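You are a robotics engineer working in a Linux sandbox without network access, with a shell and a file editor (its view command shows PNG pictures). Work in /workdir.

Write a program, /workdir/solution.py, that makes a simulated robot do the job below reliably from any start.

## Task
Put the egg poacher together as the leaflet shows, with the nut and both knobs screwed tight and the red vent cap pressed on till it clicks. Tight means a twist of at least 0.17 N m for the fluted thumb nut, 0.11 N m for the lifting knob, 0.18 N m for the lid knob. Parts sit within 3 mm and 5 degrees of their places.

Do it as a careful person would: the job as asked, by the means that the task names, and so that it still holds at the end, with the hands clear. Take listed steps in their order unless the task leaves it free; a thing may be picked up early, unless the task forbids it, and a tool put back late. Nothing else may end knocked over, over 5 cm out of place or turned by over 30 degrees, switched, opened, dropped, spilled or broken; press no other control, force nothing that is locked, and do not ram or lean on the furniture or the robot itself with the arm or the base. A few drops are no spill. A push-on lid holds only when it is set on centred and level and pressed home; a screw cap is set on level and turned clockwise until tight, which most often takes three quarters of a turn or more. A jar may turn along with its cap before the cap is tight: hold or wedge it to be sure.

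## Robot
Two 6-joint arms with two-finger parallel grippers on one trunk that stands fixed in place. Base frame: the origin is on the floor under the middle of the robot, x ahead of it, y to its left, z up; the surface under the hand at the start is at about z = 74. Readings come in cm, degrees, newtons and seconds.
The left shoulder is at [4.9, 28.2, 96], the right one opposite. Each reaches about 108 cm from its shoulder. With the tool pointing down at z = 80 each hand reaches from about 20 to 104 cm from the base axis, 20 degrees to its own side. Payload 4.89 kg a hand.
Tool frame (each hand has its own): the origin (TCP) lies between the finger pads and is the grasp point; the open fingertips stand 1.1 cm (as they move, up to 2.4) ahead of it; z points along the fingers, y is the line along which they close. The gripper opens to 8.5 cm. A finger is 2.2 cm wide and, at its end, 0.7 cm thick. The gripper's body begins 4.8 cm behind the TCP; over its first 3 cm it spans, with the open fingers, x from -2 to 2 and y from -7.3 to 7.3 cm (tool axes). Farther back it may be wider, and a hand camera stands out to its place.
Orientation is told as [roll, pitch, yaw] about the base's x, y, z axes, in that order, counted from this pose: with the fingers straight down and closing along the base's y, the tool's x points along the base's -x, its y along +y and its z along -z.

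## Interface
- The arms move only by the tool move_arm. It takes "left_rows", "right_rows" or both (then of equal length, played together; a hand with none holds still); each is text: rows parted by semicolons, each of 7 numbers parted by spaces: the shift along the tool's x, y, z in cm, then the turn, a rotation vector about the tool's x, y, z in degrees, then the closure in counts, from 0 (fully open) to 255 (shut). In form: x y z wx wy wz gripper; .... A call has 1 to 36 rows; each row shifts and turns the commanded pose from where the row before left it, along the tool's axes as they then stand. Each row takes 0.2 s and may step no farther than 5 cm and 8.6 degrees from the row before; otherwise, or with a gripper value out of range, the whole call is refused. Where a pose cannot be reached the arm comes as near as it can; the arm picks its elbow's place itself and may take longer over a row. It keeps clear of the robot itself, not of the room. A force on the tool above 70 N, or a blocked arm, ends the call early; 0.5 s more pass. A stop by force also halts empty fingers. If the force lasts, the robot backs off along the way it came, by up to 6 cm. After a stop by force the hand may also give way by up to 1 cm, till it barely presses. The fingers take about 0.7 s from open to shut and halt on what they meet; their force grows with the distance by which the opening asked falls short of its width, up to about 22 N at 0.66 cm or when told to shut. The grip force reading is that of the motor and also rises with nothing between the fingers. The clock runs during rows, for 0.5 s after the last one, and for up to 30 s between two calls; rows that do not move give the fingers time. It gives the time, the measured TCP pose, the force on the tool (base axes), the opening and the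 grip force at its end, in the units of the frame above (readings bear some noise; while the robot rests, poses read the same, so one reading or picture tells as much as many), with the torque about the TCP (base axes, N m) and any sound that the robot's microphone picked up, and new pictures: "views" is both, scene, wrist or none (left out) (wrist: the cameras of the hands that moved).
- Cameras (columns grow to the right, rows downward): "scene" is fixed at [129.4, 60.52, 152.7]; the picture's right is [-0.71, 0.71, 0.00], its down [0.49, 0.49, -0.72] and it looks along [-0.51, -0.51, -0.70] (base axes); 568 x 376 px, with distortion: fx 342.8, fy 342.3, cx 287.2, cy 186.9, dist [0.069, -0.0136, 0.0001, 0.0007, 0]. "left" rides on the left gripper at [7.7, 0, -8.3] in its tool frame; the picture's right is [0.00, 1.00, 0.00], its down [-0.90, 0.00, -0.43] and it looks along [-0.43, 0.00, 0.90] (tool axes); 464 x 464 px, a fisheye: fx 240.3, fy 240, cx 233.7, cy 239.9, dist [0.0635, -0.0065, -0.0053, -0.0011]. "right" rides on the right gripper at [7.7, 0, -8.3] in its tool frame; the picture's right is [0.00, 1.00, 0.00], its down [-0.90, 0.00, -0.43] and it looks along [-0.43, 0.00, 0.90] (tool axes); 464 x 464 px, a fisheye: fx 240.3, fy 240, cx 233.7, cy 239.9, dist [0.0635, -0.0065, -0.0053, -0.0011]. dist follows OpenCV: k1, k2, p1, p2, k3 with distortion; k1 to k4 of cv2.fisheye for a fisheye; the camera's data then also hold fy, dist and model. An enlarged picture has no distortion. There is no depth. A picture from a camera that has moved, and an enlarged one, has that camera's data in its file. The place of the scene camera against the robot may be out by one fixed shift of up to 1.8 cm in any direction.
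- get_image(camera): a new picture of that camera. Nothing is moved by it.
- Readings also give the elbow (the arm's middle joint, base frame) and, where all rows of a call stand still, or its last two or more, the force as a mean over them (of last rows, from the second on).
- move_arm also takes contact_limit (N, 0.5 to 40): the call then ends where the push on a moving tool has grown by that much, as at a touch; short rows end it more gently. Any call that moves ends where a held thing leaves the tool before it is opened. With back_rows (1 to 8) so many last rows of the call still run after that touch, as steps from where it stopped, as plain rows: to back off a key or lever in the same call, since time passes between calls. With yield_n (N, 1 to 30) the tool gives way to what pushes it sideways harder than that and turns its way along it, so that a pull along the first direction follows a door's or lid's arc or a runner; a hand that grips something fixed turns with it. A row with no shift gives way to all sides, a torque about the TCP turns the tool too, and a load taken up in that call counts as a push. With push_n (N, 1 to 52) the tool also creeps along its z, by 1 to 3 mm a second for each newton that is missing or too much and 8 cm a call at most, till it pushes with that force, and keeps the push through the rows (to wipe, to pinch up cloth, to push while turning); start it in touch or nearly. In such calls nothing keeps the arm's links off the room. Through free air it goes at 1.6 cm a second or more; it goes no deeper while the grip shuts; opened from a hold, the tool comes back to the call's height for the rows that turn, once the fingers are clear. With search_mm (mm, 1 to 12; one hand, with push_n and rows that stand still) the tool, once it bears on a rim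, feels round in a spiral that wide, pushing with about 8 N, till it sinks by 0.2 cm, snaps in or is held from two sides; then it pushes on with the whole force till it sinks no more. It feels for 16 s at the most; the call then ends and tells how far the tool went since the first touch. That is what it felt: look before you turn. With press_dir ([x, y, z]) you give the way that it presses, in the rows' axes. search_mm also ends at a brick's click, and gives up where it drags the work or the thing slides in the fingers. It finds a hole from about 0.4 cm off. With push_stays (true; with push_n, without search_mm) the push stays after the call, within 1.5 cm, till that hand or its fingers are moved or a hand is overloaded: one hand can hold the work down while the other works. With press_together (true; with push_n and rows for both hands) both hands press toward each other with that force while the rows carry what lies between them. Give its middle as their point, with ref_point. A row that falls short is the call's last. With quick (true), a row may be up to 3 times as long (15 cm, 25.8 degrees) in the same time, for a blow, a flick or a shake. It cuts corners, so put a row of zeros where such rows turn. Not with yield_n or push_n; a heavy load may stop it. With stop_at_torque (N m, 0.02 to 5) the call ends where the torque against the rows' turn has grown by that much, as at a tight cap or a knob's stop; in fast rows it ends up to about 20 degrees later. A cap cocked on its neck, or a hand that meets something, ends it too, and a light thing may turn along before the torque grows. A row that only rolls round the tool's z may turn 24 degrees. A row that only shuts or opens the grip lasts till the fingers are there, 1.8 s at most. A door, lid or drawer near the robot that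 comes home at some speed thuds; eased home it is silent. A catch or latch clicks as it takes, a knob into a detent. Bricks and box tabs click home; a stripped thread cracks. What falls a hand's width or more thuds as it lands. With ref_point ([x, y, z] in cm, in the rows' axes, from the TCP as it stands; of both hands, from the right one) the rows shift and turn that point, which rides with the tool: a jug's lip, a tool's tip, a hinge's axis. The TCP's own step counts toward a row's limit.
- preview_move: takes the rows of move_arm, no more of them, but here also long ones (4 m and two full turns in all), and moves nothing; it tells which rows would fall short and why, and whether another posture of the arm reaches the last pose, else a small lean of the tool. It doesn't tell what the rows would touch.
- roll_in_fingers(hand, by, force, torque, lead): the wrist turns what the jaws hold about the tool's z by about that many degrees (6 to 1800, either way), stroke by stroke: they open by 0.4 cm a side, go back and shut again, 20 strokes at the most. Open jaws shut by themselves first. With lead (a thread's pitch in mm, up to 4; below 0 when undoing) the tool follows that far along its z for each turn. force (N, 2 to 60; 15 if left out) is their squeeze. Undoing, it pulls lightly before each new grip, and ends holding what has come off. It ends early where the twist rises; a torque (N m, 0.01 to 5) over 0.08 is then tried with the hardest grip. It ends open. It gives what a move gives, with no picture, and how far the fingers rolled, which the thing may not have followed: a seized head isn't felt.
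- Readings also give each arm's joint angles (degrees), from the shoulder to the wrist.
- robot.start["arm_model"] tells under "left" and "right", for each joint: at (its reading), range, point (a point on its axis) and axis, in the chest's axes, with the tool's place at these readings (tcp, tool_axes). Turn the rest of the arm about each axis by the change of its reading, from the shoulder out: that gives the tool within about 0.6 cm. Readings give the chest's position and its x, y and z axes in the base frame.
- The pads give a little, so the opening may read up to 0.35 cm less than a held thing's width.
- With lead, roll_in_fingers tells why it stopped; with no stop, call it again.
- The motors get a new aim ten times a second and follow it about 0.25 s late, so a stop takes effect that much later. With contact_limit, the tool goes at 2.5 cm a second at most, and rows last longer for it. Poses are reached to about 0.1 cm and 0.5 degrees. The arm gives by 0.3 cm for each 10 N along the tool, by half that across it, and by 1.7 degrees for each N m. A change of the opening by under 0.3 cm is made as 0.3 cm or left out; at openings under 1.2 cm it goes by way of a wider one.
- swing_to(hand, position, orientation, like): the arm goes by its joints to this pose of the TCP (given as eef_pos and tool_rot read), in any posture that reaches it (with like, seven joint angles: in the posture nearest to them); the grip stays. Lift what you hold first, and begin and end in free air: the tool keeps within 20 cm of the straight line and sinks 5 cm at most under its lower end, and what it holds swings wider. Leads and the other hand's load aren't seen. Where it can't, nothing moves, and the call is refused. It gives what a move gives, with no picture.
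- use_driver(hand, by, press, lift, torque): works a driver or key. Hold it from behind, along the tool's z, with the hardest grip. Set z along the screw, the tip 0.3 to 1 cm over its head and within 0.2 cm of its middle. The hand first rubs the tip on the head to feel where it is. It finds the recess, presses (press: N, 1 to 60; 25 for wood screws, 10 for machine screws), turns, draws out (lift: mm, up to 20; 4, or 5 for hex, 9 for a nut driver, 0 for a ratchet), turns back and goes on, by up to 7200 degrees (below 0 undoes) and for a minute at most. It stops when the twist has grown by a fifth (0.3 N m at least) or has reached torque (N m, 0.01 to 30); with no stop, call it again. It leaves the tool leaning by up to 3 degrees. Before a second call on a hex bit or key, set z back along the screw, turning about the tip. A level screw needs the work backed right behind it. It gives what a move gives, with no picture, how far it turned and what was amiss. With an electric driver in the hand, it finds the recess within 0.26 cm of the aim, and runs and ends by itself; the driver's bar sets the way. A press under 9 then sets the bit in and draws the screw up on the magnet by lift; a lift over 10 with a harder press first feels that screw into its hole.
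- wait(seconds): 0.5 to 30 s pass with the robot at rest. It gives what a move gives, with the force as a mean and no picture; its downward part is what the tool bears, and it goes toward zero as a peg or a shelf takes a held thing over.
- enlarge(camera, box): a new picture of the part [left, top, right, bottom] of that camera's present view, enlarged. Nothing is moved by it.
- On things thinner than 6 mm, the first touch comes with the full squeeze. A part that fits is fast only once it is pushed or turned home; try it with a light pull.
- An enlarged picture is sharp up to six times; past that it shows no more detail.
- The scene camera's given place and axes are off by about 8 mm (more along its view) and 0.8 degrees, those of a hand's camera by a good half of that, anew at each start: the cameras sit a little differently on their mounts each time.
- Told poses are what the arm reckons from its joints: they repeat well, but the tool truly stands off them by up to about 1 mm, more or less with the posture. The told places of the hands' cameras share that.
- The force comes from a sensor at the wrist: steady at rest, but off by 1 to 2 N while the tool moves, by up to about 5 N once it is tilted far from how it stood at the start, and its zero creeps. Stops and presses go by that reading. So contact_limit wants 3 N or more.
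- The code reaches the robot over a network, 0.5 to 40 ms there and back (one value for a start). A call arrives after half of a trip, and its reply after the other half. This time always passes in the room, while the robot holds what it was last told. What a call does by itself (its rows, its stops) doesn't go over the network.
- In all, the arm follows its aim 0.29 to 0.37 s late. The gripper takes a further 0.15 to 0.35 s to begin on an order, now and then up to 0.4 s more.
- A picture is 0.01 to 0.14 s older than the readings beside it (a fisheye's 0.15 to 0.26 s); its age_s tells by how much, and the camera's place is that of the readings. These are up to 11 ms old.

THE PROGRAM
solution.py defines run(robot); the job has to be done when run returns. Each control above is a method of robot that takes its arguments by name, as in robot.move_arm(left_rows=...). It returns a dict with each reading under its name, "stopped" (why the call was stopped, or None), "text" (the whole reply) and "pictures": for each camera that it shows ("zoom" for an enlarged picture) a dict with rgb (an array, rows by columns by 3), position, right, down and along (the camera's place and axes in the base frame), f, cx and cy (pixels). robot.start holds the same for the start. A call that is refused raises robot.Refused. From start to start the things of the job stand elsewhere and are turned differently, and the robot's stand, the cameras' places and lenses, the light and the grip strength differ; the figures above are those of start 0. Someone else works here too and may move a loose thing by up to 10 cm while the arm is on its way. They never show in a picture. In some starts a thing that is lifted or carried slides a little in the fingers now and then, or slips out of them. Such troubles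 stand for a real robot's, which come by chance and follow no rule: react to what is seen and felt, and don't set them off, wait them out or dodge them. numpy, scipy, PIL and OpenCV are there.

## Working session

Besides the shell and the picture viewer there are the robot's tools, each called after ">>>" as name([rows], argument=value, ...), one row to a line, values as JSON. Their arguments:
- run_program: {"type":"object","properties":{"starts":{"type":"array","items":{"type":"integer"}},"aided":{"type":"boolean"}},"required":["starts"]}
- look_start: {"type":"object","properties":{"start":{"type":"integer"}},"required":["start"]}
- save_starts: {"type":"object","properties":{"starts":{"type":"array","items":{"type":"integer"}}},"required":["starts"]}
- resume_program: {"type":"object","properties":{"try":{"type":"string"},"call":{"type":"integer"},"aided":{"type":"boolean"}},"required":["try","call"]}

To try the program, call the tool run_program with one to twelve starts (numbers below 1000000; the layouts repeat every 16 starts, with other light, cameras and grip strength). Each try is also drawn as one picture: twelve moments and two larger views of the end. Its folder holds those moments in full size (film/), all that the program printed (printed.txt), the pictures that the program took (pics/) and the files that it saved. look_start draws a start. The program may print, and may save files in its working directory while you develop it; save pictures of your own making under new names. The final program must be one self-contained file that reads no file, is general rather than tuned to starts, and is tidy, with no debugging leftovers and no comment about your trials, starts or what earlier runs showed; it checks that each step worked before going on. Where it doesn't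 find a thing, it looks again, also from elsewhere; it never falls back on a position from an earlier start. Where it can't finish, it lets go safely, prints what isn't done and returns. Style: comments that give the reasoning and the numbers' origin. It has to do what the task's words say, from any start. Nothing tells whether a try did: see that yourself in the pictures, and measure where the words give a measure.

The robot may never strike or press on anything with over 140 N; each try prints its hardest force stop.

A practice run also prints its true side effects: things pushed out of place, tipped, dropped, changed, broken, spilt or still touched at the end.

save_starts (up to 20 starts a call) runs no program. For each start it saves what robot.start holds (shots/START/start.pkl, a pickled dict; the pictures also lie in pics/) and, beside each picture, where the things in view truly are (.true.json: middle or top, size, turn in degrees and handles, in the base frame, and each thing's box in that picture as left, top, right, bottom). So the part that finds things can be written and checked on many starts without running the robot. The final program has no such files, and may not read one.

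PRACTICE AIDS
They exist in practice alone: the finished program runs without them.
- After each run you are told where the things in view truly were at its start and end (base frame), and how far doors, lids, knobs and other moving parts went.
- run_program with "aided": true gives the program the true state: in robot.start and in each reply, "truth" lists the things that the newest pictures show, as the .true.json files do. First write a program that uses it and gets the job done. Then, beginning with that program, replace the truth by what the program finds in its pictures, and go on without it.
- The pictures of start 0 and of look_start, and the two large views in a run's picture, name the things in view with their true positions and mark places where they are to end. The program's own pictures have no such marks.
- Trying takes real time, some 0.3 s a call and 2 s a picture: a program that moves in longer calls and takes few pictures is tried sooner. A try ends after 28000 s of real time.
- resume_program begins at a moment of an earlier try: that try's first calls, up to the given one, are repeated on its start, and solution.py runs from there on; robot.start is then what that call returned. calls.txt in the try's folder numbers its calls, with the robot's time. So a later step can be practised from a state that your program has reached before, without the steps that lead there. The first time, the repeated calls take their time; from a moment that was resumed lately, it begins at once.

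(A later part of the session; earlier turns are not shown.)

```bash
cd /workdir; cat src/30_view.py src/35_find.py
```

```text
# ----------------------------------------------------------------------------
# Pictures, and fitting a shape's edges to them
# ----------------------------------------------------------------------------

def sample(image, uv):
    """The image's values at these pixels; uv is rows x columns x 2."""
    return cv2.remap(image, uv.astype(np.float32), None, cv2.INTER_LINEAR, borderMode=cv2.BORDER_REPLICATE)


# An edge counts fully from this step in tone over two pixels; grain stays under half of it.
EDGE = 0.12


def edge_field(tones, blur):
    """Each pixel's edge as a vector at twice the angle of its normal, so that
    it does not matter which side is the brighter. It is 1 long on the crest
    of any clear edge, however strong, and falls off beside it."""
    tones = cv2.GaussianBlur(tones, (0, 0), blur)
    du, dv = (cv2.Sobel(tones, -1, k, 1 - k, scale=blur / 8) for k in (1, 0))
    field = cv2.merge([(du * du - dv * dv).sum(2), 2 * (du * dv).sum(2)])
    power = np.hypot(field[..., 0], field[..., 1]) + 1e-9
    crest = cv2.dilate(power, np.ones((2 * math.ceil(1.5 * blur) + 1,) * 2, np.uint8))
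    return field * (np.tanh(crest * (2 / EDGE) ** 2) / np.sqrt(power * crest))[..., None]


def doubled(normals):
    u, v = normals.T
    return np.c_[u * u - v * v, 2 * u * v]


class View:
    """A picture with its camera. mount corrects the told place of the camera;
    blinds are (solid, pose) pairs that stand in front of it."""

    def __init__(self, picture, mount=np.eye(4), blinds=()):
        self.lens = {k: v for k, v in picture.items() if k != "rgb"}
        self.rgb = picture["rgb"]
        self.told = shift(*picture["position"])
        u, _, vt = np.linalg.svd(np.c_[picture["right"], picture["down"], picture["along"]])
        self.told[:3, :3] = u @ vt
        self.pose = self.told @ mount
        self.blinds = list(blinds)

    def pixels(self, points, pose=None):
        x, y, z = np.moveaxis(apply(inv(self.pose if pose is None else pose), points), -1, 0)
        lens = self.lens
        k = lens.get("dist")
        if lens.get("model") == "fisheye":
            r = np.hypot(x, y) + 1e-9
            angle = np.minimum(np.arctan2(r, z), 1.4)
            scale = angle * np.polyval([*k[::-1], 1], angle ** 2) / r
            a, b = x * scale, y * scale
        else:
            a, b = x / np.maximum(z, 1e-3), y / np.maximum(z, 1e-3)
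            if k is not None:
                r2 = np.minimum(a * a + b * b, 2.0)
                scale = np.polyval([k[4], k[1], k[0], 1], r2)
                a, b = (a * scale + 2 * k[2] * a * b + k[3] * (r2 + 2 * a * a),
                        b * scale + 2 * k[3] * a * b + k[2] * (r2 + 2 * b * b))
        return np.stack([lens["cx"] + lens["f"] * a, lens["cy"] + lens.get("fy", lens["f"]) * b], -1)

    def inside(self, uv, border=4):
        h, w = self.rgb.shape[:2]
        ok = (uv.min(-1) > border) & (uv[..., 0] < w - 1 - border) & (uv[..., 1] < h - 1 - border)
        if self.lens.get("model") == "fisheye":      # its corners are black
            ok &= np.hypot(uv[..., 0] - self.lens["cx"], uv[..., 1] - self.lens["cy"]) < 0.55 * w
        return ok

    def unhidden(self, points):
        seen = np.ones(len(points), bool)
        for solid, pose in self.blinds:
            back = inv(pose)
            seen[seen] = ~solid.hides(apply(back, points[seen]), apply(back, self.pose[:3, 3]), 0.12)
        return seen

    def pixel_size(self, point):
        return np.linalg.norm(point - self.pose[:3, 3]) / self.lens["f"]

    @cached_property
    def tones(self):
        """Brightness, redness and yellowness as logarithms, so that neither
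        exposure nor colour cast changes an edge's strength. The two colours
        count more, because wood grain and shadows are mostly brightness."""
        r, g, b = cv2.split(np.log(cv2.GaussianBlur(self.rgb.astype(np.float32), (0, 0), 0.7) + 25))
        return cv2.merge([(r + g + b) / 3, 1.5 * (r - g), 1.0 * (g - b)])

    def outline(self, shape, pose, count):
        """Up to count visible edge points of a part: in its own frame, as
        pixels, and the normals there."""
        eye = apply(inv(pose), self.pose[:3, 3])
        size = self.pixel_size(apply(pose, shape.middle))
        points, along = shape.edge_points(eye, min(2 * size, shape.radius / 12))
        shown = (points[:, 2] > shape.floor) | (tilt_of(pose) > 45)
        keep = np.nonzero(shown & self.inside(self.pixels(apply(pose, points))))[0]
        keep = keep[::len(keep) // (3 * count) + 1]
        keep = keep[shape.unhidden(points[keep], eye)]
        keep = keep[self.unhidden(apply(pose, points[keep]))]
        keep = keep[::len(keep) // count + 1]
        points, along = points[keep], along[keep]
        uv = self.pixels(apply(pose, points))
        way = self.pixels(apply(pose, points + 0.01 * along)) - uv
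        length = np.linalg.norm(way, axis=1)
        seen = length > 0.003 / size      # not seen end-on
        return points[seen], uv[seen], way[seen, ::-1] * [1, -1] / length[seen, None]

    def edges_near(self, uv, normals, reach):
        """Per point: how far along its normal the best edge lies, and its strength."""
        steps = np.arange(-reach - 1.5, reach + 1.6, 0.5)
        line = uv[:, None] + steps[None, :, None] * normals[:, None]
        beside = normals[:, None, ::-1] * [1, -1]
        tones = sum(sample(self.tones, line + k * beside) for k in (-2, -1, 0, 1, 2)) / 5
        step = np.linalg.norm(tones[:, 4:] - tones[:, :-4], axis=2)
        mid, before, after = step[:, 1:-1], step[:, :-2], step[:, 2:]
        at = steps[3:-3]
        merit = np.sqrt(mid) * np.exp(-0.5 * (at / (0.7 * reach)) ** 2) * ((mid >= before) & (mid > after))
        i, k = np.arange(len(uv)), merit.argmax(1)
        a, b, c = before[i, k], mid[i, k], after[i, k]
        offset = at[k] + 0.25 * np.clip((a - c) / np.minimum(a - 2 * b + c, -1e-6), -1, 1)
        return offset, b * (merit[i, k] > 0)


# The ways in which a pose may stray when a part is fitted: each column is a
# shift and turn in the part's frame, one sigma long. The last is about its axis.
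UPRIGHT = np.diag([2, 2, 0, 0, 0, 10.0])
ANY_HEIGHT = np.diag([2, 2, 1, 0, 0, 10.0])
ANY_POSE = np.diag([0.5, 0.5, 0.5, 2.5, 2.5, 5])
# Until the nut holds it, the handle droops by 3 degrees over the bracket's end.
DROOPING = np.c_[[0, 0, 0.2, 0, 3, 0], UPRIGHT]


def on_the_level(pose):
    """UPRIGHT for a part in any attitude: it slides and turns on the level plane."""
    return np.kron(np.eye(2), pose[:3, :3].T) @ UPRIGHT


def ranked(shape, views, poses, span, grain, count=160, plane=np.eye(2, 3)):
    """Slides each pose by up to span cm over a plane, in steps of grain, to
    where its outline best meets the pictures' edges. The best come first."""
    axis = np.arange(-math.ceil(span / grain), math.ceil(span / grain) + 1) * grain
    moves = np.array([(a, b) for a in axis for b in axis if math.hypot(a, b) <= span + grain / 2]) @ plane
    scores = np.zeros((len(poses), len(moves)))
    for view in views:
        field = edge_field(view.tones, max(1.0, 0.7 * grain / view.pixel_size(apply(poses[0], shape.middle))))
        for k, pose in enumerate(poses):
            points, _, normals = view.outline(shape, pose, count)
            if len(points):
                moved = view.pixels(apply(pose, points)[None] + moves[:, None])
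                met = np.maximum((sample(field, moved) * doubled(normals)).sum(2), 0) - 0.1
                scores[k] += (met * view.inside(moved)).sum(1) / max(len(points), count / 2)
    return [shift(*moves[scores[k].argmax()]) @ poses[k] for k in np.argsort(-scores.max(1), kind="stable")]


def search(shape, views, poses, span, grain, count=160):
    return ranked(shape, views, poses, span, grain, count)[0]


def edge_terms(shape, view, pose, reach, count=500):
    """One picture's share in a fit: how far each edge lies from the outline
    (pixels), its weight, and how that changes with the part's and with the
    camera's pose."""
    points, uv, normals = view.outline(shape, pose, count)
    if len(points) < 8:
        return np.zeros(0), np.zeros(0), np.zeros((0, 6)), np.zeros((0, 6))
    offset, strength = view.edges_near(uv, normals, reach)
    placed, probes = apply(pose, points), [nudge(d) for d in np.eye(6) * 0.01]
    by_part = [((view.pixels(apply(pose @ d, points)) - uv) * normals).sum(1) / 0.01 for d in probes]
    by_camera = [((view.pixels(placed, view.pose @ d) - uv) * normals).sum(1) / 0.01 for d in probes]
    return offset, np.clip(2 * strength / EDGE - 0.6, 0, 1), np.array(by_part).T, np.array(by_camera).T


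def robust_step(offset, weight, slopes, reach, strayed):
    """A Gauss-Newton step, in sigmas, that ignores stray edges and keeps near the prior."""
    step = np.zeros(len(strayed))
    for share in (0.8, 0.5, 0.3, 0.25, 0.25):
        # Neighbouring points share their errors, so each counts as 1.5 px uncertain.
        w = weight / (1 + ((offset - slopes @ step) / (share * reach)) ** 2) ** 2 / 1.5 ** 2
        step = np.linalg.solve(slopes.T @ (slopes * w[:, None]) + np.eye(len(step)), slopes.T @ (w * offset) - strayed)
    return step


def fit(shape, views, pose, leeway=UPRIGHT, reaches=(8, 5, 3.5, 2.5, 2.5)):
    """Refines a pose; also gives the share of the outline that lies on edges."""
    first, strayed = pose, np.zeros(leeway.shape[1])
    for reach in reaches:
        offset, weight, slopes, _ = map(np.concatenate, zip(*(edge_terms(shape, v, pose, reach) for v in views)))
        if len(offset) < 20:
            return first, 0.0
        # The shape's own errors do not average out: a picture is worth some 40 points.
        step = robust_step(offset, weight * min(1, 40 * len(views) / len(offset)), slopes @ leeway, reach, strayed)
        pose, strayed = pose @ nudge(leeway @ step), strayed + step
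    return pose, float(np.mean(weight * (abs(offset - slopes @ leeway @ step) < 1.3)))


def agreement(shape, views, pose):
    """The share of the outline that lies on edges, with the pose as it is."""
    return fit(shape, views, pose, 0 * UPRIGHT, [2.5])[1]


def evidence(shape, views, pose):
    """The length of outline that lies on edges, less the length that doesn't, and
    their share: of two poses that both fit, this prefers the one that explains more.
    The bore counts threefold, since it alone tells a part's foot from its top."""
    met, weights = [np.zeros(1)], [np.ones(1)]
    for view in views:
        # Views from different postures disagree by up to a millimetre.
        points, uv, normals = view.outline(shape, fit(shape, [view], pose, np.eye(6, 3) * 0.1, (5, 3))[0], 9999)
        if len(points):
            offset, strength = view.edges_near(uv, normals, 2.5)
            met.append(np.clip(2 * strength / EDGE - 0.6, 0, 1) * (abs(offset) < 1.5))
            weights.append(1 + 2 * (np.hypot(points[:, 0], points[:, 1]) < 0.6))
    met, weights = np.concatenate(met), np.concatenate(weights)
    return float(weights @ (2 * met - 1)), float(met.mean())


def near_and_far(view, pose, distances=(0, -0.8, 0.8, -1.6, 1.6, -2.4, 2.4)):
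    """The pose moved along the line of sight; if not told, by as much as a
    camera may be out along its view before it is calibrated."""
    way = pose[:3, 3] - view.pose[:3, 3]
    return [shift(*(way * far / np.linalg.norm(way))) @ pose for far in distances]


def fit_mount(shape, views, pose):
    """Finds the camera's error on its mount from several views of one part
    that stood still. Gives the mount, the part's pose and the share on edges."""
    # The stated errors of a hand camera, which are larger along its view.
    sigma = np.r_[ANY_HEIGHT.diagonal(), 0.5, 0.5, 1.5, 0.6, 0.6, 0.6]
    # Each view is first fitted alone, since the error moves it by many pixels.
    own = [fit(shape, [v], search(shape, [v], near_and_far(v, pose), 2.0, 0.1), ANY_POSE) for v in views]
    seen = [inv(v.pose) @ p for v, (p, _) in zip(views, own)]
    mount, strayed = np.eye(4), np.zeros(12)
    for _ in range(4):
        rows = []
        for view, local in zip(views, seen):
            mounted = copy.copy(view)
            mounted.pose = view.told @ mount
            points, uv, normals = view.outline(shape, view.pose @ local, 200)
            now = mounted.pixels(apply(pose, points))
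            moved = [mounted.pixels(apply(pose @ nudge(d), points)) for d in np.eye(6) * 0.01]
            moved += [mounted.pixels(apply(pose, points), mounted.pose @ nudge(d)) for d in np.eye(6) * 0.01]
            slopes = np.array([((m - now) * normals).sum(1) / 0.01 for m in moved]).T
            rows.append((((uv - now) * normals).sum(1), slopes))
        offset, slopes = map(np.concatenate, zip(*rows))
        step = robust_step(offset, np.ones(len(offset)), slopes * sigma, 200, strayed)
        pose, mount, strayed = pose @ nudge((step * sigma)[:6]), mount @ nudge((step * sigma)[6:]), strayed + step
    for reach in (7, 5, 4, 3):
        for view in views:
            view.pose = view.told @ mount
        offset, weight, a, b = map(np.concatenate, zip(*(edge_terms(shape, v, pose, reach) for v in views)))
        step = robust_step(offset, weight, np.c_[a, b] * sigma, reach, strayed)
        pose, mount, strayed = pose @ nudge((step * sigma)[:6]), mount @ nudge((step * sigma)[6:]), strayed + step
    for view in views:
        view.pose = view.told @ mount
    return mount, pose, float(np.mean(weight * (abs(offset) < 1.5)))


# ----------------------------------------------------------------------------
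# Finding parts: first by colour and size from above, then by their edges
# ----------------------------------------------------------------------------

# Redness and yellowness against those of the wooden table, as View.tones measures them.
HUES = {"table": (0, 0), "grey": (-0.31, -0.12), "yellow": (-0.12, 0.37), "blue": (-0.74, -0.45), "red": (0.82, -0.09)}
HUE_OF = {CUP: "yellow", LIFTING_KNOB: "blue", CAP: "red"}
CELL = 0.3               # cm; the side of a square of the map from above
GRAIN = 0.15             # the wood is up to this much lighter or darker than its mean, as a logarithm
WIDEST_LOOK = 48         # degrees from straight down; farther out the parts' sides hide their tops

Sighting = namedtuple("Sighting", "score kind pose")


def about_middle(kind, angle):
    """The turn of a part on the spot: about its axis, or the handle's middle."""
    x = kind.shape.middle[0] if kind is HANDLE else 0
    return level(x, 0, 0, angle) @ shift(-x)


@lru_cache(maxsize=None)
def stencils(kind):
    """A part's widest level from above: its height, and for each turn that
    matters the turn, the cells that the part covers and a band around them."""
    top = kind.shape.solids[0].corners[:, 2].max()
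    solids = [s for s in kind.shape.solids if abs(s.corners[:, 2].max() - top) < 0.1]
    half = math.ceil((kind.shape.radius + 2) / CELL)
    angles = {HANDLE: range(0, 180, 6), TRIVET: range(0, 120, 6), PLATE: range(0, 90, 10)}.get(kind, [0])
    result = []
    for angle in angles:
        pose = shift(-kind.shape.middle[0] * (kind is HANDLE)) @ about_middle(kind, angle)
        cover = np.zeros((2 * half + 1,) * 2, np.uint8)
        for solid in solids:
            corners = np.rint(apply(pose, solid.corners)[:, :2] / CELL * 0.97).astype(np.int32) + half
            cv2.fillConvexPoly(cover, cv2.convexHull(corners), 1)
        for x, y, _, radius in HOLE_DISCS * (kind is PLATE):
            middle = np.rint(apply(pose, (x, y, 0))[:2] / CELL).astype(int) + half
            cv2.circle(cover, middle, round(radius / CELL), 0, -1)
        away = cv2.distanceTransform(1 - cover, cv2.DIST_L2, 3) * CELL
        band = (away > 0.5) & (away < 1.4)
        result.append((pose, (cover / cover.sum()).astype(np.float32), (band / band.sum()).astype(np.float32)))
    return top, result


class HueMap:
    """A picture's colours, sorted into the known hues and redrawn from above.
    What the known parts cover is left out."""

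    def __init__(self, view, table, known=()):
        self.view, self.table = view, table
        self.free = np.ones(view.rgb.shape[:2], np.float32)
        for solid, pose in view.blinds + [(solid, part.pose) for part in known for solid in part.kind.shape.solids]:
            corners = view.pixels(apply(pose, solid.corners))
            if view.inside(corners).any():
                outline = cv2.convexHull(corners.astype(np.int32))
                cv2.fillConvexPoly(self.free, outline, 0)
                cv2.polylines(self.free, [outline], True, 0, 5 if known else 1)
        reach = (view.pose[2, 3] - table) * math.tan(math.radians(WIDEST_LOOK))
        self.xs, self.ys = (np.arange(c - reach, c + reach, CELL) for c in view.pose[:2, 3])
        tones, inside, free = self.redrawn(0)
        # The table is the reddest of the large things in view.
        colours = tones[inside & free, 1:]
        self.wood = np.median(colours[colours[:, 0] > np.percentile(colours[:, 0], 35)], 0)

    def redrawn(self, height):
        """For each cell of the level at this height: its tones, whether it is in the picture, and whether free."""
        x, y = np.meshgrid(self.xs, self.ys)
        uv = self.view.pixels(np.stack([x, y, np.full(x.shape, self.table + height)], -1))
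        return sample(self.view.tones, uv), self.view.inside(uv), sample(self.free, uv) > 0.9

    def patches(self, kind, height, fallen):
        """The cells that may show this part, and those that may lie around it."""
        tones, inside, free = self.redrawn(height)
        nearest = np.argmin([np.linalg.norm(tones[..., 1:] - self.wood - hue, axis=2) for hue in HUES.values()], 0)
        own, table = ((nearest == list(HUES).index(name)) & inside & free
                      for name in (HUE_OF.get(kind, "grey"), "table"))
        if not fallen:
            return own, table
        if kind in HUE_OF:
            return own, ~own
        if not kind.girth:
            return own, table | inside & ~free
        # Chrome mirrors the wood, and the table's gloss is grey too. But a small
        # part stands out from what is around it by more than the grain does.
        brightness = (40 * tones[..., 0]).astype(np.uint8)
        odd = np.clip(cv2.absdiff(brightness, cv2.medianBlur(brightness, 25)) / 40 / GRAIN - 1, 0, 1) * free
        return odd * inside, (1 - odd) * inside

    def sightings(self, kind, count, fallen=False):
        """The likeliest places of a part: its own hue with table all round it.
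        A fallen one may also lie beside other parts or, if it is coloured, on them."""
        height, turns = stencils(kind)
        own, around = np.float32(self.patches(kind, height, fallen))
        scores = np.array([cv2.filter2D(own, -1, cover, borderType=cv2.BORDER_CONSTANT)
                           * cv2.filter2D(around, -1, band, borderType=cv2.BORDER_CONSTANT)
                           for _, cover, band in turns])
        best, found = scores.max(0), []
        for _ in range(count):
            row, col = np.unravel_index(best.argmax(), best.shape)
            pose = shift(self.xs[col], self.ys[row], self.table) @ turns[scores[:, row, col].argmax()][0]
            found.append(Sighting(float(best[row, col]), kind, pose))
            cv2.circle(best, (int(col), int(row)), round(max(1.5 * kind.shape.radius, 3) / CELL), 0, -1)
        return found


def locate(kind, views, pose, span, sweep=0.0, leeway=UPRIGHT):
    """Fits a part that lies within span cm and sweep degrees of pose."""
    shape, leeway = kind.shape, leeway if kind.period or tilt_of(pose) > 45 else leeway[:, :-1]
    grain = max(span / 14, shape.radius / 45)
    # Long or three-armed things meet no edge until their turn is nearly right.
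    turns = np.arange(-12, 13, 3) if sweep and kind in (HANDLE, TRIVET, PLATE, HANDLED_PAN, FILLED_PLATE) else [0]
    found = search(shape, views, [pose @ about_middle(kind, a) for a in turns], span, grain)
    # Where little of the part shows, the search may be misled by what stands around it.
    searched, kept = fit(shape, views, found, leeway), fit(shape, views, pose, leeway)
    pose, share = searched if searched[1] > kept[1] + 0.03 else kept
    if grain > 0.15:         # so coarse a search may have laid one edge of a rim on the other
        finer = fit(shape, views, search(shape, views, [pose], 0.45, 0.05), leeway, (3, 2.5))
        pose, share = finer if finer[1] > share else (pose, share)
    if not (sweep > 12 and kind.period):
        return pose, share
    if kind is HANDLE:      # only its holes tell its two ends apart
        turned = [pose @ about_middle(kind, 180)] * (sweep >= 180)
    else:
        half = min(sweep, kind.period / 2)
        sectors = np.array_split(np.linspace(-half, half, math.ceil(half) + 1), math.ceil(half / 20))
        fine = shape.radius / 70
        turned = [search(kind.marks, views, [pose @ turn(z=a) for a in sector], fine, fine, 80) for sector in sectors]
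    fits = [(pose, share)] + [fit(shape, views, p, leeway) for p in turned]
    return max(fits, key=lambda result: result[1] + agreement(kind.marks, views, result[0]))


def identify(kind, view, pose):
    """Fits a sighting in a picture whose camera may be uncalibrated."""
    pose = search(kind.shape, [view], near_and_far(view, pose), 1.5, max(0.1, kind.shape.radius / 45), 80)
    return locate(kind, [view], pose, 0.8, 180, ANY_HEIGHT)


def attitudes(kind):
    """The turns about its middle in which a part may land. A wide one falls flat or onto something,
    the handle also on its side; a small one may lie any way up, and its spin hardly shows."""
    tilts = range(0, 181, 30) if kind.girth else (0, 15, 30, 45)
    spins = [0] if kind.girth or kind is LID else range(0, min(kind.period, 180), 6)
    turns = [kind.shape.about_middle(z=spin) @ kind.shape.about_middle(x=90) for spin in spins if kind is HANDLE]
    for tilt, spin in itertools.product(tilts, spins):
        for way in np.linspace(0, 2 * np.pi, max(1, round(16 * math.sin(math.radians(tilt)))), endpoint=False):
            tipped = kind.shape.about_middle(tilt * math.cos(way), tilt * math.sin(way))
            turns.append(tipped @ kind.shape.about_middle(z=spin))
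    return turns


def coarse_grain(kind):
    return float(np.clip(kind.shape.radius / 8, 0.15, 0.5))


def guesses(kind, views, middle, span, floor):
    """The attitudes and places near middle that best match the pictures; upright and the handle's
    side are always among them. floor is the level on which the part rests, or None if not known."""
    poses = [shift(*middle - kind.shape.middle) @ attitude for attitude in attitudes(kind)]
    if floor is not None:
        poses = [kind.shape.resting(pose, floor) for pose in poses]
    found = ranked(kind.whole, views, poses, span, coarse_grain(kind), 80)
    steady = [next(pose for pose in found if abs(tilt_of(pose) - tilt) < 1) for tilt in [0] + [90] * (kind is HANDLE)]
    return found[:6 if kind.girth else 3] + steady


def settled(kind, views, poses, floor):
    """Fits of a wide part that lies flat on a known floor, from those of poses that do. Held
    to the level, it can't tilt away to meet the wrong edges."""
    flat = [pose for pose in poses if abs(wrap(tilt_of(pose), 90)) < 1 and floor is not None and not kind.girth]
    return [locate(kind, views, kind.shape.resting(pose, floor), 1.0, 180, on_the_level(pose)) for pose in flat]


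def climb(kind, views, pose, far=0.0):
    """Fits a part in any attitude: finds its distance from the first camera to within
    far cm, and then follows the edges uphill in ever smaller steps of height and turn."""
    shape, grain = kind.whole, coarse_grain(kind)
    poses = near_and_far(views[0], pose, np.arange(-far, far + 0.1, 2 * grain))
    pose = search(shape, views, poses, 2 * grain, grain, 80)
    for step in np.maximum(grain * np.array([1, 1, 0.7, 0.7, 0.5, 0.3, 0.2]), 0.06):
        turns = np.vstack([np.eye(3), -np.eye(3)]) * math.degrees(1.5 * step / shape.radius)
        poses = [raised(pose, z) for z in (0, step, -step)] + [pose @ shape.about_middle(*t) for t in turns]
        pose = search(shape, views, poses, 2 * step, step, 80)
    return fit(shape, views, pose, ANY_POSE)


def find_leaflet(views, table):
    """The leaflet stands between the arms and faces away from the robot."""
    poses = [level(x, y, table, yaw) for x in range(30, 85, 12) for y in range(-24, 37, 12) for yaw in (-6, 0, 6)]
    pose = search(LEAFLET.shape, views, poses, 9, 1.0, 60)
    return search(LEAFLET.shape, views, [pose @ turn(z=a) for a in range(-6, 7)], 2, 0.4)
```

```bash
cd /workdir; cat src/25_parts.py src/45_hand.py
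```

```text
# ----------------------------------------------------------------------------
# The parts. Sizes are measured from enlarged pictures. Each part's origin lies
# on its axis at its foot; the handle's is the hole at its inner end.
# ----------------------------------------------------------------------------

FULL_OPENING = 8.52


def tip_ahead(opening):
    """How far the fingertips stand ahead of the TCP: they swing on a 5.75 cm
    link, from the stated 1.1 cm when open to 2.4 cm when shut."""
    return math.sqrt(5.75 ** 2 - (opening / 2 - 0.56) ** 2) - 3.3


# hold is the tool's pose in the part's frame; fits says that the part can be
# put in its place with this grip, and not only be moved about the table.
Grip = namedtuple("Grip", "hold width opening cost fits")
LEANS = (0, 6, -6, 12, -12, 17, -17, 22, -22, 27, -27, 32, -32, 37, -37, 44, -44, 50)
ROLLS = (0, 8, -8, 15, -15)


def grip_at(tip, heading, lean, width, fits, play=1.6, roll=0.0, cost=0.0):
    """The grip whose fingertips' middle lies at tip. Upright fingers are liked best."""
    hold = level(*tip, heading) @ turn(y=-lean) @ turn(x=roll) @ TOOL_DOWN @ shift(z=-tip_ahead(width))
    return Grip(hold, width, min(width + play, FULL_OPENING), cost + abs(lean) / 25 + abs(roll) / 12, fits)


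def pinch(floor, width, headings, fit_lean=-1, x=0.0, rolls=(0,), **more):
    """Grips on an upright piece at x, with the fingertips no lower than floor.
    Leaning fingers reach farther; their lowest corner then stays near the
    piece's axis, so that the pads still cover it."""
    grips = []
    for heading, lean, roll in itertools.product(headings, LEANS, rolls):
        a, way = math.radians(lean), math.radians(heading)
        ahead = np.sign(lean) * (1.1 * math.cos(a) - 1.1 + 0.6 * min(1, abs(lean) / 25))
        rise = 1.1 * abs(math.sin(a)) + width / 2 * abs(math.sin(math.radians(roll)))
        tip = x + ahead * math.cos(way), ahead * math.sin(way), floor + rise
        grips.append(grip_at(tip, heading, lean, width, abs(lean) <= fit_lean and not roll, roll=roll, **more))
    return grips


def tab_grips():
    """A cup goes into the pan held by the two narrow edges of its tab: between
    tab and pan wall there is no room for a finger. The pads end 0.15 cm outside
    the tab, and can lean only away from the wall. With the camera on the outer
    side the fingers hide most of the cup."""
    grips = []
    for lean in (0, 12, 22):
        a = math.radians(lean)
        tip = 3.45 + 0.3 * math.tan(a) - 1.1 * math.cos(a), 0, 3.2 + 1.3 * math.tan(a) - 1.1 * math.sin(a)
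        grips += [grip_at(tip, 0, lean, 1.8, True, 0.8), grip_at(tip, 180, -lean, 1.8, True, 0.8, cost=0.7)]
    return grips


def fallen_grips(kind, pose):
    """Grips on a small part in any attitude; the fingers close along the level. If that
    is across its axis, a turn about that line stands it up. The other grips, and those
    with one side of the pads, are for a part that has rolled against something."""
    height, girth = kind.girth
    toward, grips = math.degrees(math.atan2(pose[1, 2], pose[0, 2])), []
    for heading in toward + np.arange(0, 360, 30):
        closing = level(0, 0, 0, heading)[:3, 1]
        if abs(closing @ pose[:3, 2]) < 0.15:
            point, width, leans, cost = apply(pose, (0, 0, height)), girth, range(-66, 67, 6), 0
        else:
            middle = apply(pose, kind.shape.middle)
            spread = (apply(pose, kind.shape.corners) - middle) @ closing
            point, width = middle + closing * (spread.max() + spread.min()) / 2, round(np.ptp(spread), 1)
            leans, cost = range(-48, 49, 12), width / kind.shape.radius
        for lean, depth, aside in itertools.product(leans, (1.0, 0.6, 0.3, 0.1), (0, 0.5, -0.5, 0.8, -0.8)):
            hold = inv(pose) @ tool_pose(point, heading, lean) @ shift(aside, 0, depth - tip_ahead(width))
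            awkward = abs(lean) / 50 + 1 - depth + 2 * aside ** 2
            grips.append(Grip(hold, width, min(width + 1.6, FULL_OPENING), cost + awkward, False))
    return grips


class Kind:
    """shape is what a camera sees, body what the arms must keep clear of.
    The part looks alike after a turn by period (0: after any turn). A part that
    can fall over has a girth: the height and width at which it is then gripped.
    includes names another kind that is drawn as a piece of this shape. patches
    are the pieces that each need a close-up, where one would show too little."""

    def __init__(self, name, shape, body, period, grips=(), girth=None, includes=None, patches=None):
        self.name, self.shape, self.body, self.period = name, shape, body, period
        self.grips, self.girth, self.includes = grips, girth, includes
        self.patches = patches or [shape.corners]

    @cached_property
    def marks(self):
        """What shows how the part is turned: the pieces off its axis, if it has any."""
        solids = [s for s in self.shape.solids if math.hypot(*s.middle[:2]) > 1]
        return Shape(solids, floor=self.shape.floor) if solids else self.shape

    @cached_property
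    def whole(self):
        """The shape down to its foot, so that all attitudes are judged alike."""
        shape = copy.copy(self.shape)
        shape.floor = -1
        return shape

    @cached_property
    def balls(self):
        """Points that fill the part, each with its depth under the surface."""
        step = max(0.7, self.shape.radius / 6)
        low, high = self.shape.corners.min(0), self.shape.corners.max(0)
        axes = [np.linspace(a, b, math.ceil((b - a) / step) + 1) for a, b in zip(low, high)]
        points = np.stack(np.meshgrid(*axes), -1).reshape(-1, 3)
        depth = -distance_to(self.body, np.eye(4), points)
        return np.c_[points, np.maximum(depth, 0)][depth > -0.4 * step]


ALL_ROUND = range(0, 360, 15)
FLATS = np.arange(22.5, 360, 45)        # a grip across an eight-sided piece turns it to these headings
ARMS = (90, 210, 330)                   # the trivet's arms, from the handle (leaflet, step 4)
HOLES = (45, 135, 225, 315)             # the plate's holes (steps 5 and 7)
VENT = -90                              # the lid's vent (the view from above)
HOLE_RING = 5.2
HOLE_DISCS = [(*level(0, 0, 0, a)[:2, 0] * HOLE_RING, 0.3, 3.05) for a in HOLES]
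HANDLE_OUTLINE = [(-1.08, -1.1), (13, -1.39), (16.68, -0.97), (16.68, 0.97), (13, 1.39), (-1.08, 1.1)]

PAN = Kind(
    "pan",
    Shape([Solid(rod(9.4, 0, 7, n=96), [(0, 0, 7, 9.18)]), block(9.4, 15.2, -1.37, 1.37, 4.15, 4.6),
           stud(0.3, 4.6, 6.1, 11.1), stud(0.29, 4.6, 7.0, 13.6)], [ring(9.18, 7, n=96)], floor=4.2),
    [tube(9.2, 9.6, 0, 7), tube(0, 9.4, 0, 0.4), box(9.4, 15.2, 1.4, 2, 4.6), tube(0, 0.3, 4, 6.1, 11.1),
     tube(0, 0.3, 4, 7, 13.6)], 360, patches=[ring(9.4, 7), block(9.4, 15.2, -1.4, 1.4, 4.6, 7)])
HANDLE = Kind(
    "handle",
    Shape([prism(HANDLE_OUTLINE, 0, 1.55)],
          [ring(r, z, x, n=24) for r, x in ((0.32, 0), (0.32, 2.5), (0.38, 15.15)) for z in (0, 1.55)]),
    [box(-1.1, 16.7, 1.4, 0, 1.6)], 360,
    # It is fitted with the camera toward its inner end, where it sees the holes and the pins.
    [grip for x, width in ((1.0, 2.25), (5.0, 2.45), (7.5, 2.55), (10.0, 2.65), (13.0, 2.75)) for heading in (0, 180)
     for grip in pinch(0.3, width, [heading], 27 if heading == 0 and 4 < x < 11 else -1, x, ROLLS,
                       cost=abs(x - 5) / 5)])
# Fallen on its narrow side, it is taken by the upper centimetre of its faces.
EDGEWISE_GRIPS = [grip._replace(hold=shift(z=1.55 / 2) @ turn(x=side) @ grip.hold)
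                  for side in (90, -90) for x in (0.5, 3, 5.5, 8, 10.5, 13)
                  for grip in pinch(0.1, 1.55, (0, 180), x=x, rolls=ROLLS, play=1.2, cost=abs(x - 8) / 5)]
HANDLE_SEAT = shift(11.1, 0, 4.6)
# The handle hides the bracket that showed how the pan is turned, and takes its place.
HANDLED_PAN = Kind(
    "pan",
    Shape([PAN.shape.solids[0], apply(HANDLE_SEAT, HANDLE.shape.corners[:12])], [ring(9.18, 7, n=96)], floor=4.7),
    PAN.body, 360, includes=HANDLE, patches=[ring(9.4, 7), apply(HANDLE_SEAT, HANDLE.shape.corners)])
NUT = Kind(
    "nut",
    Shape([np.vstack([padded(ring(0.85, 0, n=8), rounded(0.42, 1.35, 2.52, 0.2)), ring(0.8, 1.15)]), rod(0.8, 0, 1.15)],
          [ring(0.42, 0, n=24)]),
    [tube(0, 1.27, 0, 2.5)], 45, pinch(0.8, 2.45, FLATS, 0, rolls=ROLLS), (1.8, 2.45))
TRIVET = Kind(
    "trivet",
    Shape([apply(turn(z=a), block(0, 9, -0.56, 0.56, 0, 0.38)) for a in ARMS]
          + [lathe([(1.42, 0), (1.42, 0.45), (0.9, 0.72)]), rod(0.9, 0.72, 3.2), stud(0.395, 3.2, 5.8)]),
    [box(0, 9, 0.6, 0, 0.4, a) for a in ARMS] + [tube(0, 0.9, 0, 3.2), tube(0, 0.4, 0, 5.8)], 120,
    pinch(1.1, 1.8, ALL_ROUND, 22))
PLATE = Kind(
    "plate",
    Shape([Solid(rod(8.85, 0, 0.3, n=96), HOLE_DISCS), rod(1.1, 0.3, 1.82)],
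          [ring(0.41, 1.82, n=24)] + [ring(r, z, x, y) for x, y, z, r in HOLE_DISCS]),
    [tube(0, 8.85, 0, 0.3), tube(0, 1.1, 0, 1.8)], 90, pinch(0.5, 2.05, FLATS, 22))
LIFTING_KNOB = Kind(
    "lifting knob",
    Shape([padded(ring(0.8, 0, n=6), rounded(0.545, 1.4, 2.52, 0.3)), rod(0.9, 0, 1.4)], [ring(0.52, 0, n=24)]),
    [tube(0, 1.35, 0, 2.5)], 60, pinch(0.8, 2.5, range(0, 360, 60), 0, rolls=ROLLS), (1.85, 2.55))
CUP = Kind(
    "cup",
    Shape([rod(3.4, 2.6, 2.9), lathe([(1.9, 0), (2.9, 2.6)]),
           padded([(x, y) for x in (3.05, 3.15) for y in (-0.74, 0.74)], rounded(0.15, 2.9, 4.8, 0.14))],
          [ring(2.7, 2.9)]),
    [tube(0, 2.4, 0, 1.3), tube(0, 3.0, 1.3, 2.6), tube(0, 3.4, 2.6, 2.9), box(2.9, 3.3, 0.9, 2.9, 4.8)], 360,
    tab_grips() + pinch(1.5, 6.8, [a for a in ALL_ROUND if abs(wrap(a, 180)) <= 45])
    + pinch(3.2, 0.4, (90, 270), x=3.1, cost=0.5) + pinch(3.1, 1.8, (0, 180), x=3.1, rolls=ROLLS, cost=0.5),
    (2.75, 6.8))
# Likewise the four cups hide the plate's holes.
FILLED_PLATE = Kind(
    "plate",
    Shape(PLATE.shape.solids + [rod(3.4, 0.3, 0.6, x, y) for x, y, *_ in HOLE_DISCS],
          [ring(2.7, 0.6, x, y) for x, y, *_ in HOLE_DISCS]),
    PLATE.body, 90, includes=CUP)
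LID = Kind(
    "lid",
    Shape([Solid(rod(9.8, 0.72, 1.06, n=96), [(0, 0, 1.06, 8.7)]), rod(1.29, 3.2, 4.82), stud(0.39, 4.82, 6.9),
           rod(0.9, 2.1, 3.02, 6.0), stud(0.4, 3.02, 4.1, 6.0)], [ring(8.7, 1.06, n=96)]),
    [tube(0, 9.8, 0, 1.1), tube(0, 7, 0, 2.3), tube(0, 4, 0, 3.1), tube(0, 1.3, 0, 4.8), tube(0, 0.4, 0, 6.9),
     tube(0, 0.9, 0, 3, 6.0), tube(0, 0.4, 0, 4.1, 6.0)], 360, pinch(3.45, 2.6, ALL_ROUND, 30))
GUARD = Kind(
    "finger guard",
    Shape([rod(2.79, 0, 0.4), rod(1.1, 0.4, 1.2)], [ring(0.44, z, n=24) for z in (0, 1.2)]),
    [tube(0, 2.8, 0, 0.4), tube(0, 1.1, 0, 1.2)], 0, pinch(0.55, 2.2, ALL_ROUND, 22), (0.2, 5.6))
LID_KNOB = Kind(
    "lid knob",
    Shape([lathe(rounded(1.99, 1.55, 2.98, 0.33, 0.38)), rod(1.07, 0, 1.55)], [ring(0.52, 0, n=24)]),
    [tube(0, 2, 1.5, 3), tube(0, 1.05, 0, 1.5)], 0, pinch(1.0, 4.0, ALL_ROUND, 0), (2.27, 4.0))
CAP = Kind(
    "vent cap",
    Shape([lathe(rounded(0.895, 0, 1.68, 0.2))], [ring(0.5, 0, n=24)]),
    [tube(0, 0.9, 0, 1.7)], 0,
    pinch(0.4, 1.8, ALL_ROUND, 12) + pinch(0.75, 1.8, range(0, 360, 10), rolls=ROLLS, play=1.2, cost=0.5), (0.85, 1.8))
# The leaflet's origin is the middle of its lower edge; it faces along x and leans back by 30 degrees.
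BOARD = shift(z=0.5) @ turn(y=-30)
LEAFLET = Kind(
    "leaflet",
    Shape([apply(BOARD, block(-0.1, 0, -21, 21, 0, 29.7))]),
    [box(-19.3, 0.2, 21, 0, 0.6)], 360)


class Part:
    def __init__(self, kind, pose):
        self.kind, self.pose = kind, pose
        self.base = None             # the part that it sits on, once it is in its place
        self.seat = None             # and that place, in the frame of the base
        self.riders = []             # the parts that sit on it
        self.lost = False            # it has to be looked for
        self.fallen = False          # it lies tilted, or on something else than the table
        self.turns = 0               # how far it has run down its thread
        self.fast = False            # it is screwed tight or pressed home
        self.checked = False         # it has been seen to sit as it should
        self.swept = 0               # how often it has been swept nearer
        self.catches = 0             # how often it has caught on its way in
        self.allowance = np.zeros(2)     # and how far to the side it is therefore aimed
        self.misses = []             # the hands, and their poses, with which a grip on it failed

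    @property
    def look(self):
        """What it is fitted with in pictures."""
        if any(rider.kind is NUT and rider.fast for rider in self.riders):
            return HANDLED_PAN
        return FILLED_PLATE if sum(rider.kind is CUP for rider in self.riders) == len(HOLES) else self.kind

    @property
    def loose(self):
        return self.base is None and self.kind not in (PAN, LEAFLET)

    @property
    def astray(self):
        """Nothing is known of where it is."""
        return self.lost and self.loose

    def join(self, base, seat):
        self.base, self.seat = base, seat
        base.riders.append(self)

    def part_from_base(self):
        self.base.riders.remove(self)
        self.base, self.fast, self.checked = None, False, False

    def recount_turn(self, place):
        """Of the poses in which it looks alike, takes the one that is turned most like place."""
        angle = yaw_of(place) - yaw_of(self.pose)
        periods = turn(z=angle - wrap(angle, self.kind.period))
        self.pose = self.pose @ periods
        for rider in self.riders:
            rider.seat = inv(periods) @ rider.seat

    def move(self, pose):
        for rider in self.riders:
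            rider.move(pose @ inv(self.pose) @ rider.pose)
        self.pose = pose

    def covers(self, point):
        """Whether the part stands on this spot of the table."""
        return self.distance(np.array([(*point[:2], self.pose[2, 3] + z) for z in (0.15, 1.0)])).min() < 0.3

    def distance(self, points):
        near = distance_to(self.kind.body, self.pose, points)
        if self.kind is LEAFLET:
            near = np.minimum(near, distance_to([box(-0.6, 0.1, 21, 0, 30)], self.pose @ BOARD, points))
        return near

    @property
    def middle(self):
        return apply(self.pose, self.kind.shape.middle)


# The leaflet's list of parts, the largest first.
COUNTS = {PAN: 1, LID: 1, PLATE: 1, TRIVET: 1, HANDLE: 1, CUP: 4,
          GUARD: 1, LID_KNOB: 1, NUT: 1, LIFTING_KNOB: 1, CAP: 1}
# Until the table has been seen, the arms keep out of a block as high as the leaflet.
UNSEEN = Kind("unseen", Shape([block(22, 130, -90, 90, 0, 27)]), [box(22, 130, 90, 0, 27)], 0)


# ----------------------------------------------------------------------------
# Driving one hand
# ----------------------------------------------------------------------------

ROWS_A_CALL = 36
SHUT = 255
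TOUCH = 4.0              # N; the force reading is off by up to 2 N in motion
SHARPEST_BOX = 78        # px; an enlarged picture is sharp up to six times
LEAST_FIELD = 8.0        # cm; a closer view shows more detail than the shapes have
GIVE = np.array([0.015, 0.015, 0.03])    # cm per N across and along an upright tool, as stated


class Trouble(Exception):
    """A step did not work; it may be tried again."""


# A blank or blocked picture leaves a fit nothing to work on, which numpy and OpenCV tell by their own errors.
SETBACKS = (Trouble, ValueError, IndexError, cv2.error)


def straight(start, goal, step, step_angle=6.0):
    """Evenly spaced poses on the straight line from start (left out) to goal."""
    six = six_of(inv(start) @ goal)
    count = math.ceil(max(np.linalg.norm(six[:3]) / step, np.linalg.norm(six[3:]) / step_angle, 1))
    return [start @ nudge(six * k / count) for k in range(1, count + 1)]


def paced(poses, pace):
    """Picks one pose a row from a finely drawn way: at most pace cm and twice
    as many degrees apart, and slow at ends and bends, where the arm's lag
    would cut the corner."""
    fine = np.array(poses[:1].tolist() + [p for a, b in zip(poses, poses[1:]) for p in straight(a, b, 0.25, 0.5)])
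    steps = np.array([six_of(inv(a) @ b) for a, b in zip(fine, fine[1:])])
    length = np.maximum(np.linalg.norm(steps[:, :3], axis=1), np.linalg.norm(steps[:, 3:], axis=1) / 2) + 1e-9
    at = np.r_[0, np.cumsum(length)]
    heading = np.diff(fine[:, :3, 3], axis=0) / length[:, None]
    bends = np.r_[0, at[1:-1][np.linalg.norm(np.diff(heading, axis=0), axis=1) > 0.4], at[-1]]
    picked, k = [], 0
    while k < len(fine) - 1:
        stride = min(pace, 0.7 + 0.45 * abs(bends - at[k]).min())
        k = max(k + 1, np.searchsorted(at, at[k] + stride, "right") - 1)
        picked.append(fine[k])
    return picked


class Hand:
    """An arm with its gripper and camera, and their latest readings."""

    def __init__(self, robot, name):
        self.robot, self.name = robot, name
        chest = shift(*robot.start["chest position"])
        chest[:3, :3] = np.transpose(robot.start["chest axes"])
        self.arm = Arm(robot.start["arm_model"][name], chest)
        self.read(robot.start)
        self.aim = self.pose         # the commanded pose, from which rows count
        self.first_view = View(robot.start["pictures"][name])
        self.camera = inv(self.pose) @ self.first_view.told
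        self.mount = np.eye(4)       # the camera's error, once it is measured
        self.closure = 0
        self.part = self.grip = None
        self.hold = None             # the tool's pose in the held part's frame, as last seen
        self.taken = None            # that pose as it was taken, what a free fit then got wrong, and its share
        self.tare = None             # the free force reading, while the hand works in touch
        self.heard = ""

    def read(self, reply):
        def get(key):
            return np.array(reply[f"{self.name}_{key}"], float)

        self.pose = shift(*get("eef_pos"))
        self.pose[:3, :3] = Rotation.from_euler("xyz", get("tool_rot"), degrees=True).as_matrix() @ TOOL_DOWN[:3, :3]
        self.opening = float(get("opening"))
        self.force, self.torque = get("contact_force"), get("wrist_torque")

    def call(self, control, **arguments):
        try:
            reply = getattr(self.robot, control)(**arguments)
        except self.robot.Refused as refusal:
            self.aim = self.pose
            raise Trouble(f"a move was refused: {refusal}")
        # After a slip the fingers need a moment to shut and show it.
        self.read(self.robot.wait(seconds=1) if "left the tool" in reply["text"] else reply)
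        self.heard += reply["text"]
        if "leant on" in reply["text"]:
            self.arm.spare += 0.7
            reply["stopped"] = reply["stopped"] or "the arm touched something"
        bent = np.zeros(3) if self.tare is None else GIVE * (self.force - self.tare)
        # The arm lands within about 0.05 cm and 0.3 degrees of its aim, by chance;
        # chasing that would double it. A larger difference is no chance.
        off = six_of(inv(self.aim) @ shift(*-bent) @ self.pose)
        lost = bool(reply["stopped"]) or control != "move_arm"
        shares = [1.0 if lost or np.linalg.norm(v) > most else 0.25 for v, most in ((off[:3], 0.11), (off[3:], 0.5))]
        self.aim = self.aim @ nudge(off * np.repeat(shares, 3))
        return reply

    @property
    def posture(self):
        return self.arm.solve(self.pose)[0]

    @property
    def push(self):
        """How hard the hand presses down."""
        return 0.0 if self.tare is None else self.force[2] - self.tare[2]

    @property
    def held_pose(self):
        return self.pose @ inv(self.hold)

    def play(self, poses, still=0, closures=None, **options):
        """One row for each pose, then some that stand still. Gives the last reply."""
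        poses = list(poses) or [self.aim]
        poses += poses[-1:] * still
        closures = closures or [self.closure] * len(poses)
        for first in range(0, len(poses), ROWS_A_CALL):
            rows = []
            for pose, closure in zip(poses[first:first + ROWS_A_CALL], closures[first:]):
                rows.append(" ".join(f"{v:.4f}" for v in six_of(inv(self.aim) @ pose)) + f" {closure}")
                self.aim = pose
            reply = self.call("move_arm", **{f"{self.name}_rows": ";".join(rows)}, **options)
            if reply["stopped"]:
                break
        return reply

    def line(self, goal, step=1.0, **options):
        return self.play(straight(self.aim, goal, step, min(6.0, 4 * step)), **options)

    def settle(self, goal, step=0.6):
        """Goes straight to a pose near by, as exactly as the arm can."""
        for _ in range(3):
            if self.line(goal, step, still=1)["stopped"]:
                raise Trouble("the hand met something")
            far, angle = gap(self.pose, goal)
            if far < 0.11 and angle < 0.5:
                return

    def set_closure(self, opening):
        self.closure = int(np.clip(round(SHUT * (1 - opening / FULL_OPENING)), 0, SHUT))

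    def move_fingers(self, opening):
        """They begin up to 0.75 s late and need 0.7 s for their whole way."""
        self.set_closure(opening)
        return self.play([self.aim], still=4)

    def blinds(self):
        return [(solid, self.pose) for solid in hand_solids(round(self.opening, 1))]

    def picture(self):
        return View(self.robot.get_image(camera=self.name)["pictures"][self.name], self.mount, self.blinds())

    def close_up(self, points, margin=0.5):
        """An enlarged picture of these points, with margin cm around them."""
        view = copy.copy(self.first_view)
        view.pose = self.pose @ self.camera @ self.mount
        size = view.rgb.shape[0]
        uv = np.clip(view.pixels(points), 0, size)
        low, high = uv.min(0), uv.max(0)
        pixel = view.pixel_size(points.mean(0))
        side = int(np.clip(max(*(high - low + 2 * margin / pixel), LEAST_FIELD / pixel), SHARPEST_BOX, 0.8 * size))
        left, top = (int(v) for v in np.clip((low + high - side) / 2, 0, size - side))
        reply = self.robot.enlarge(camera=self.name, box=[left, top, left + side, top + side])
        return View(reply["pictures"]["zoom"], self.mount, self.blinds())
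```

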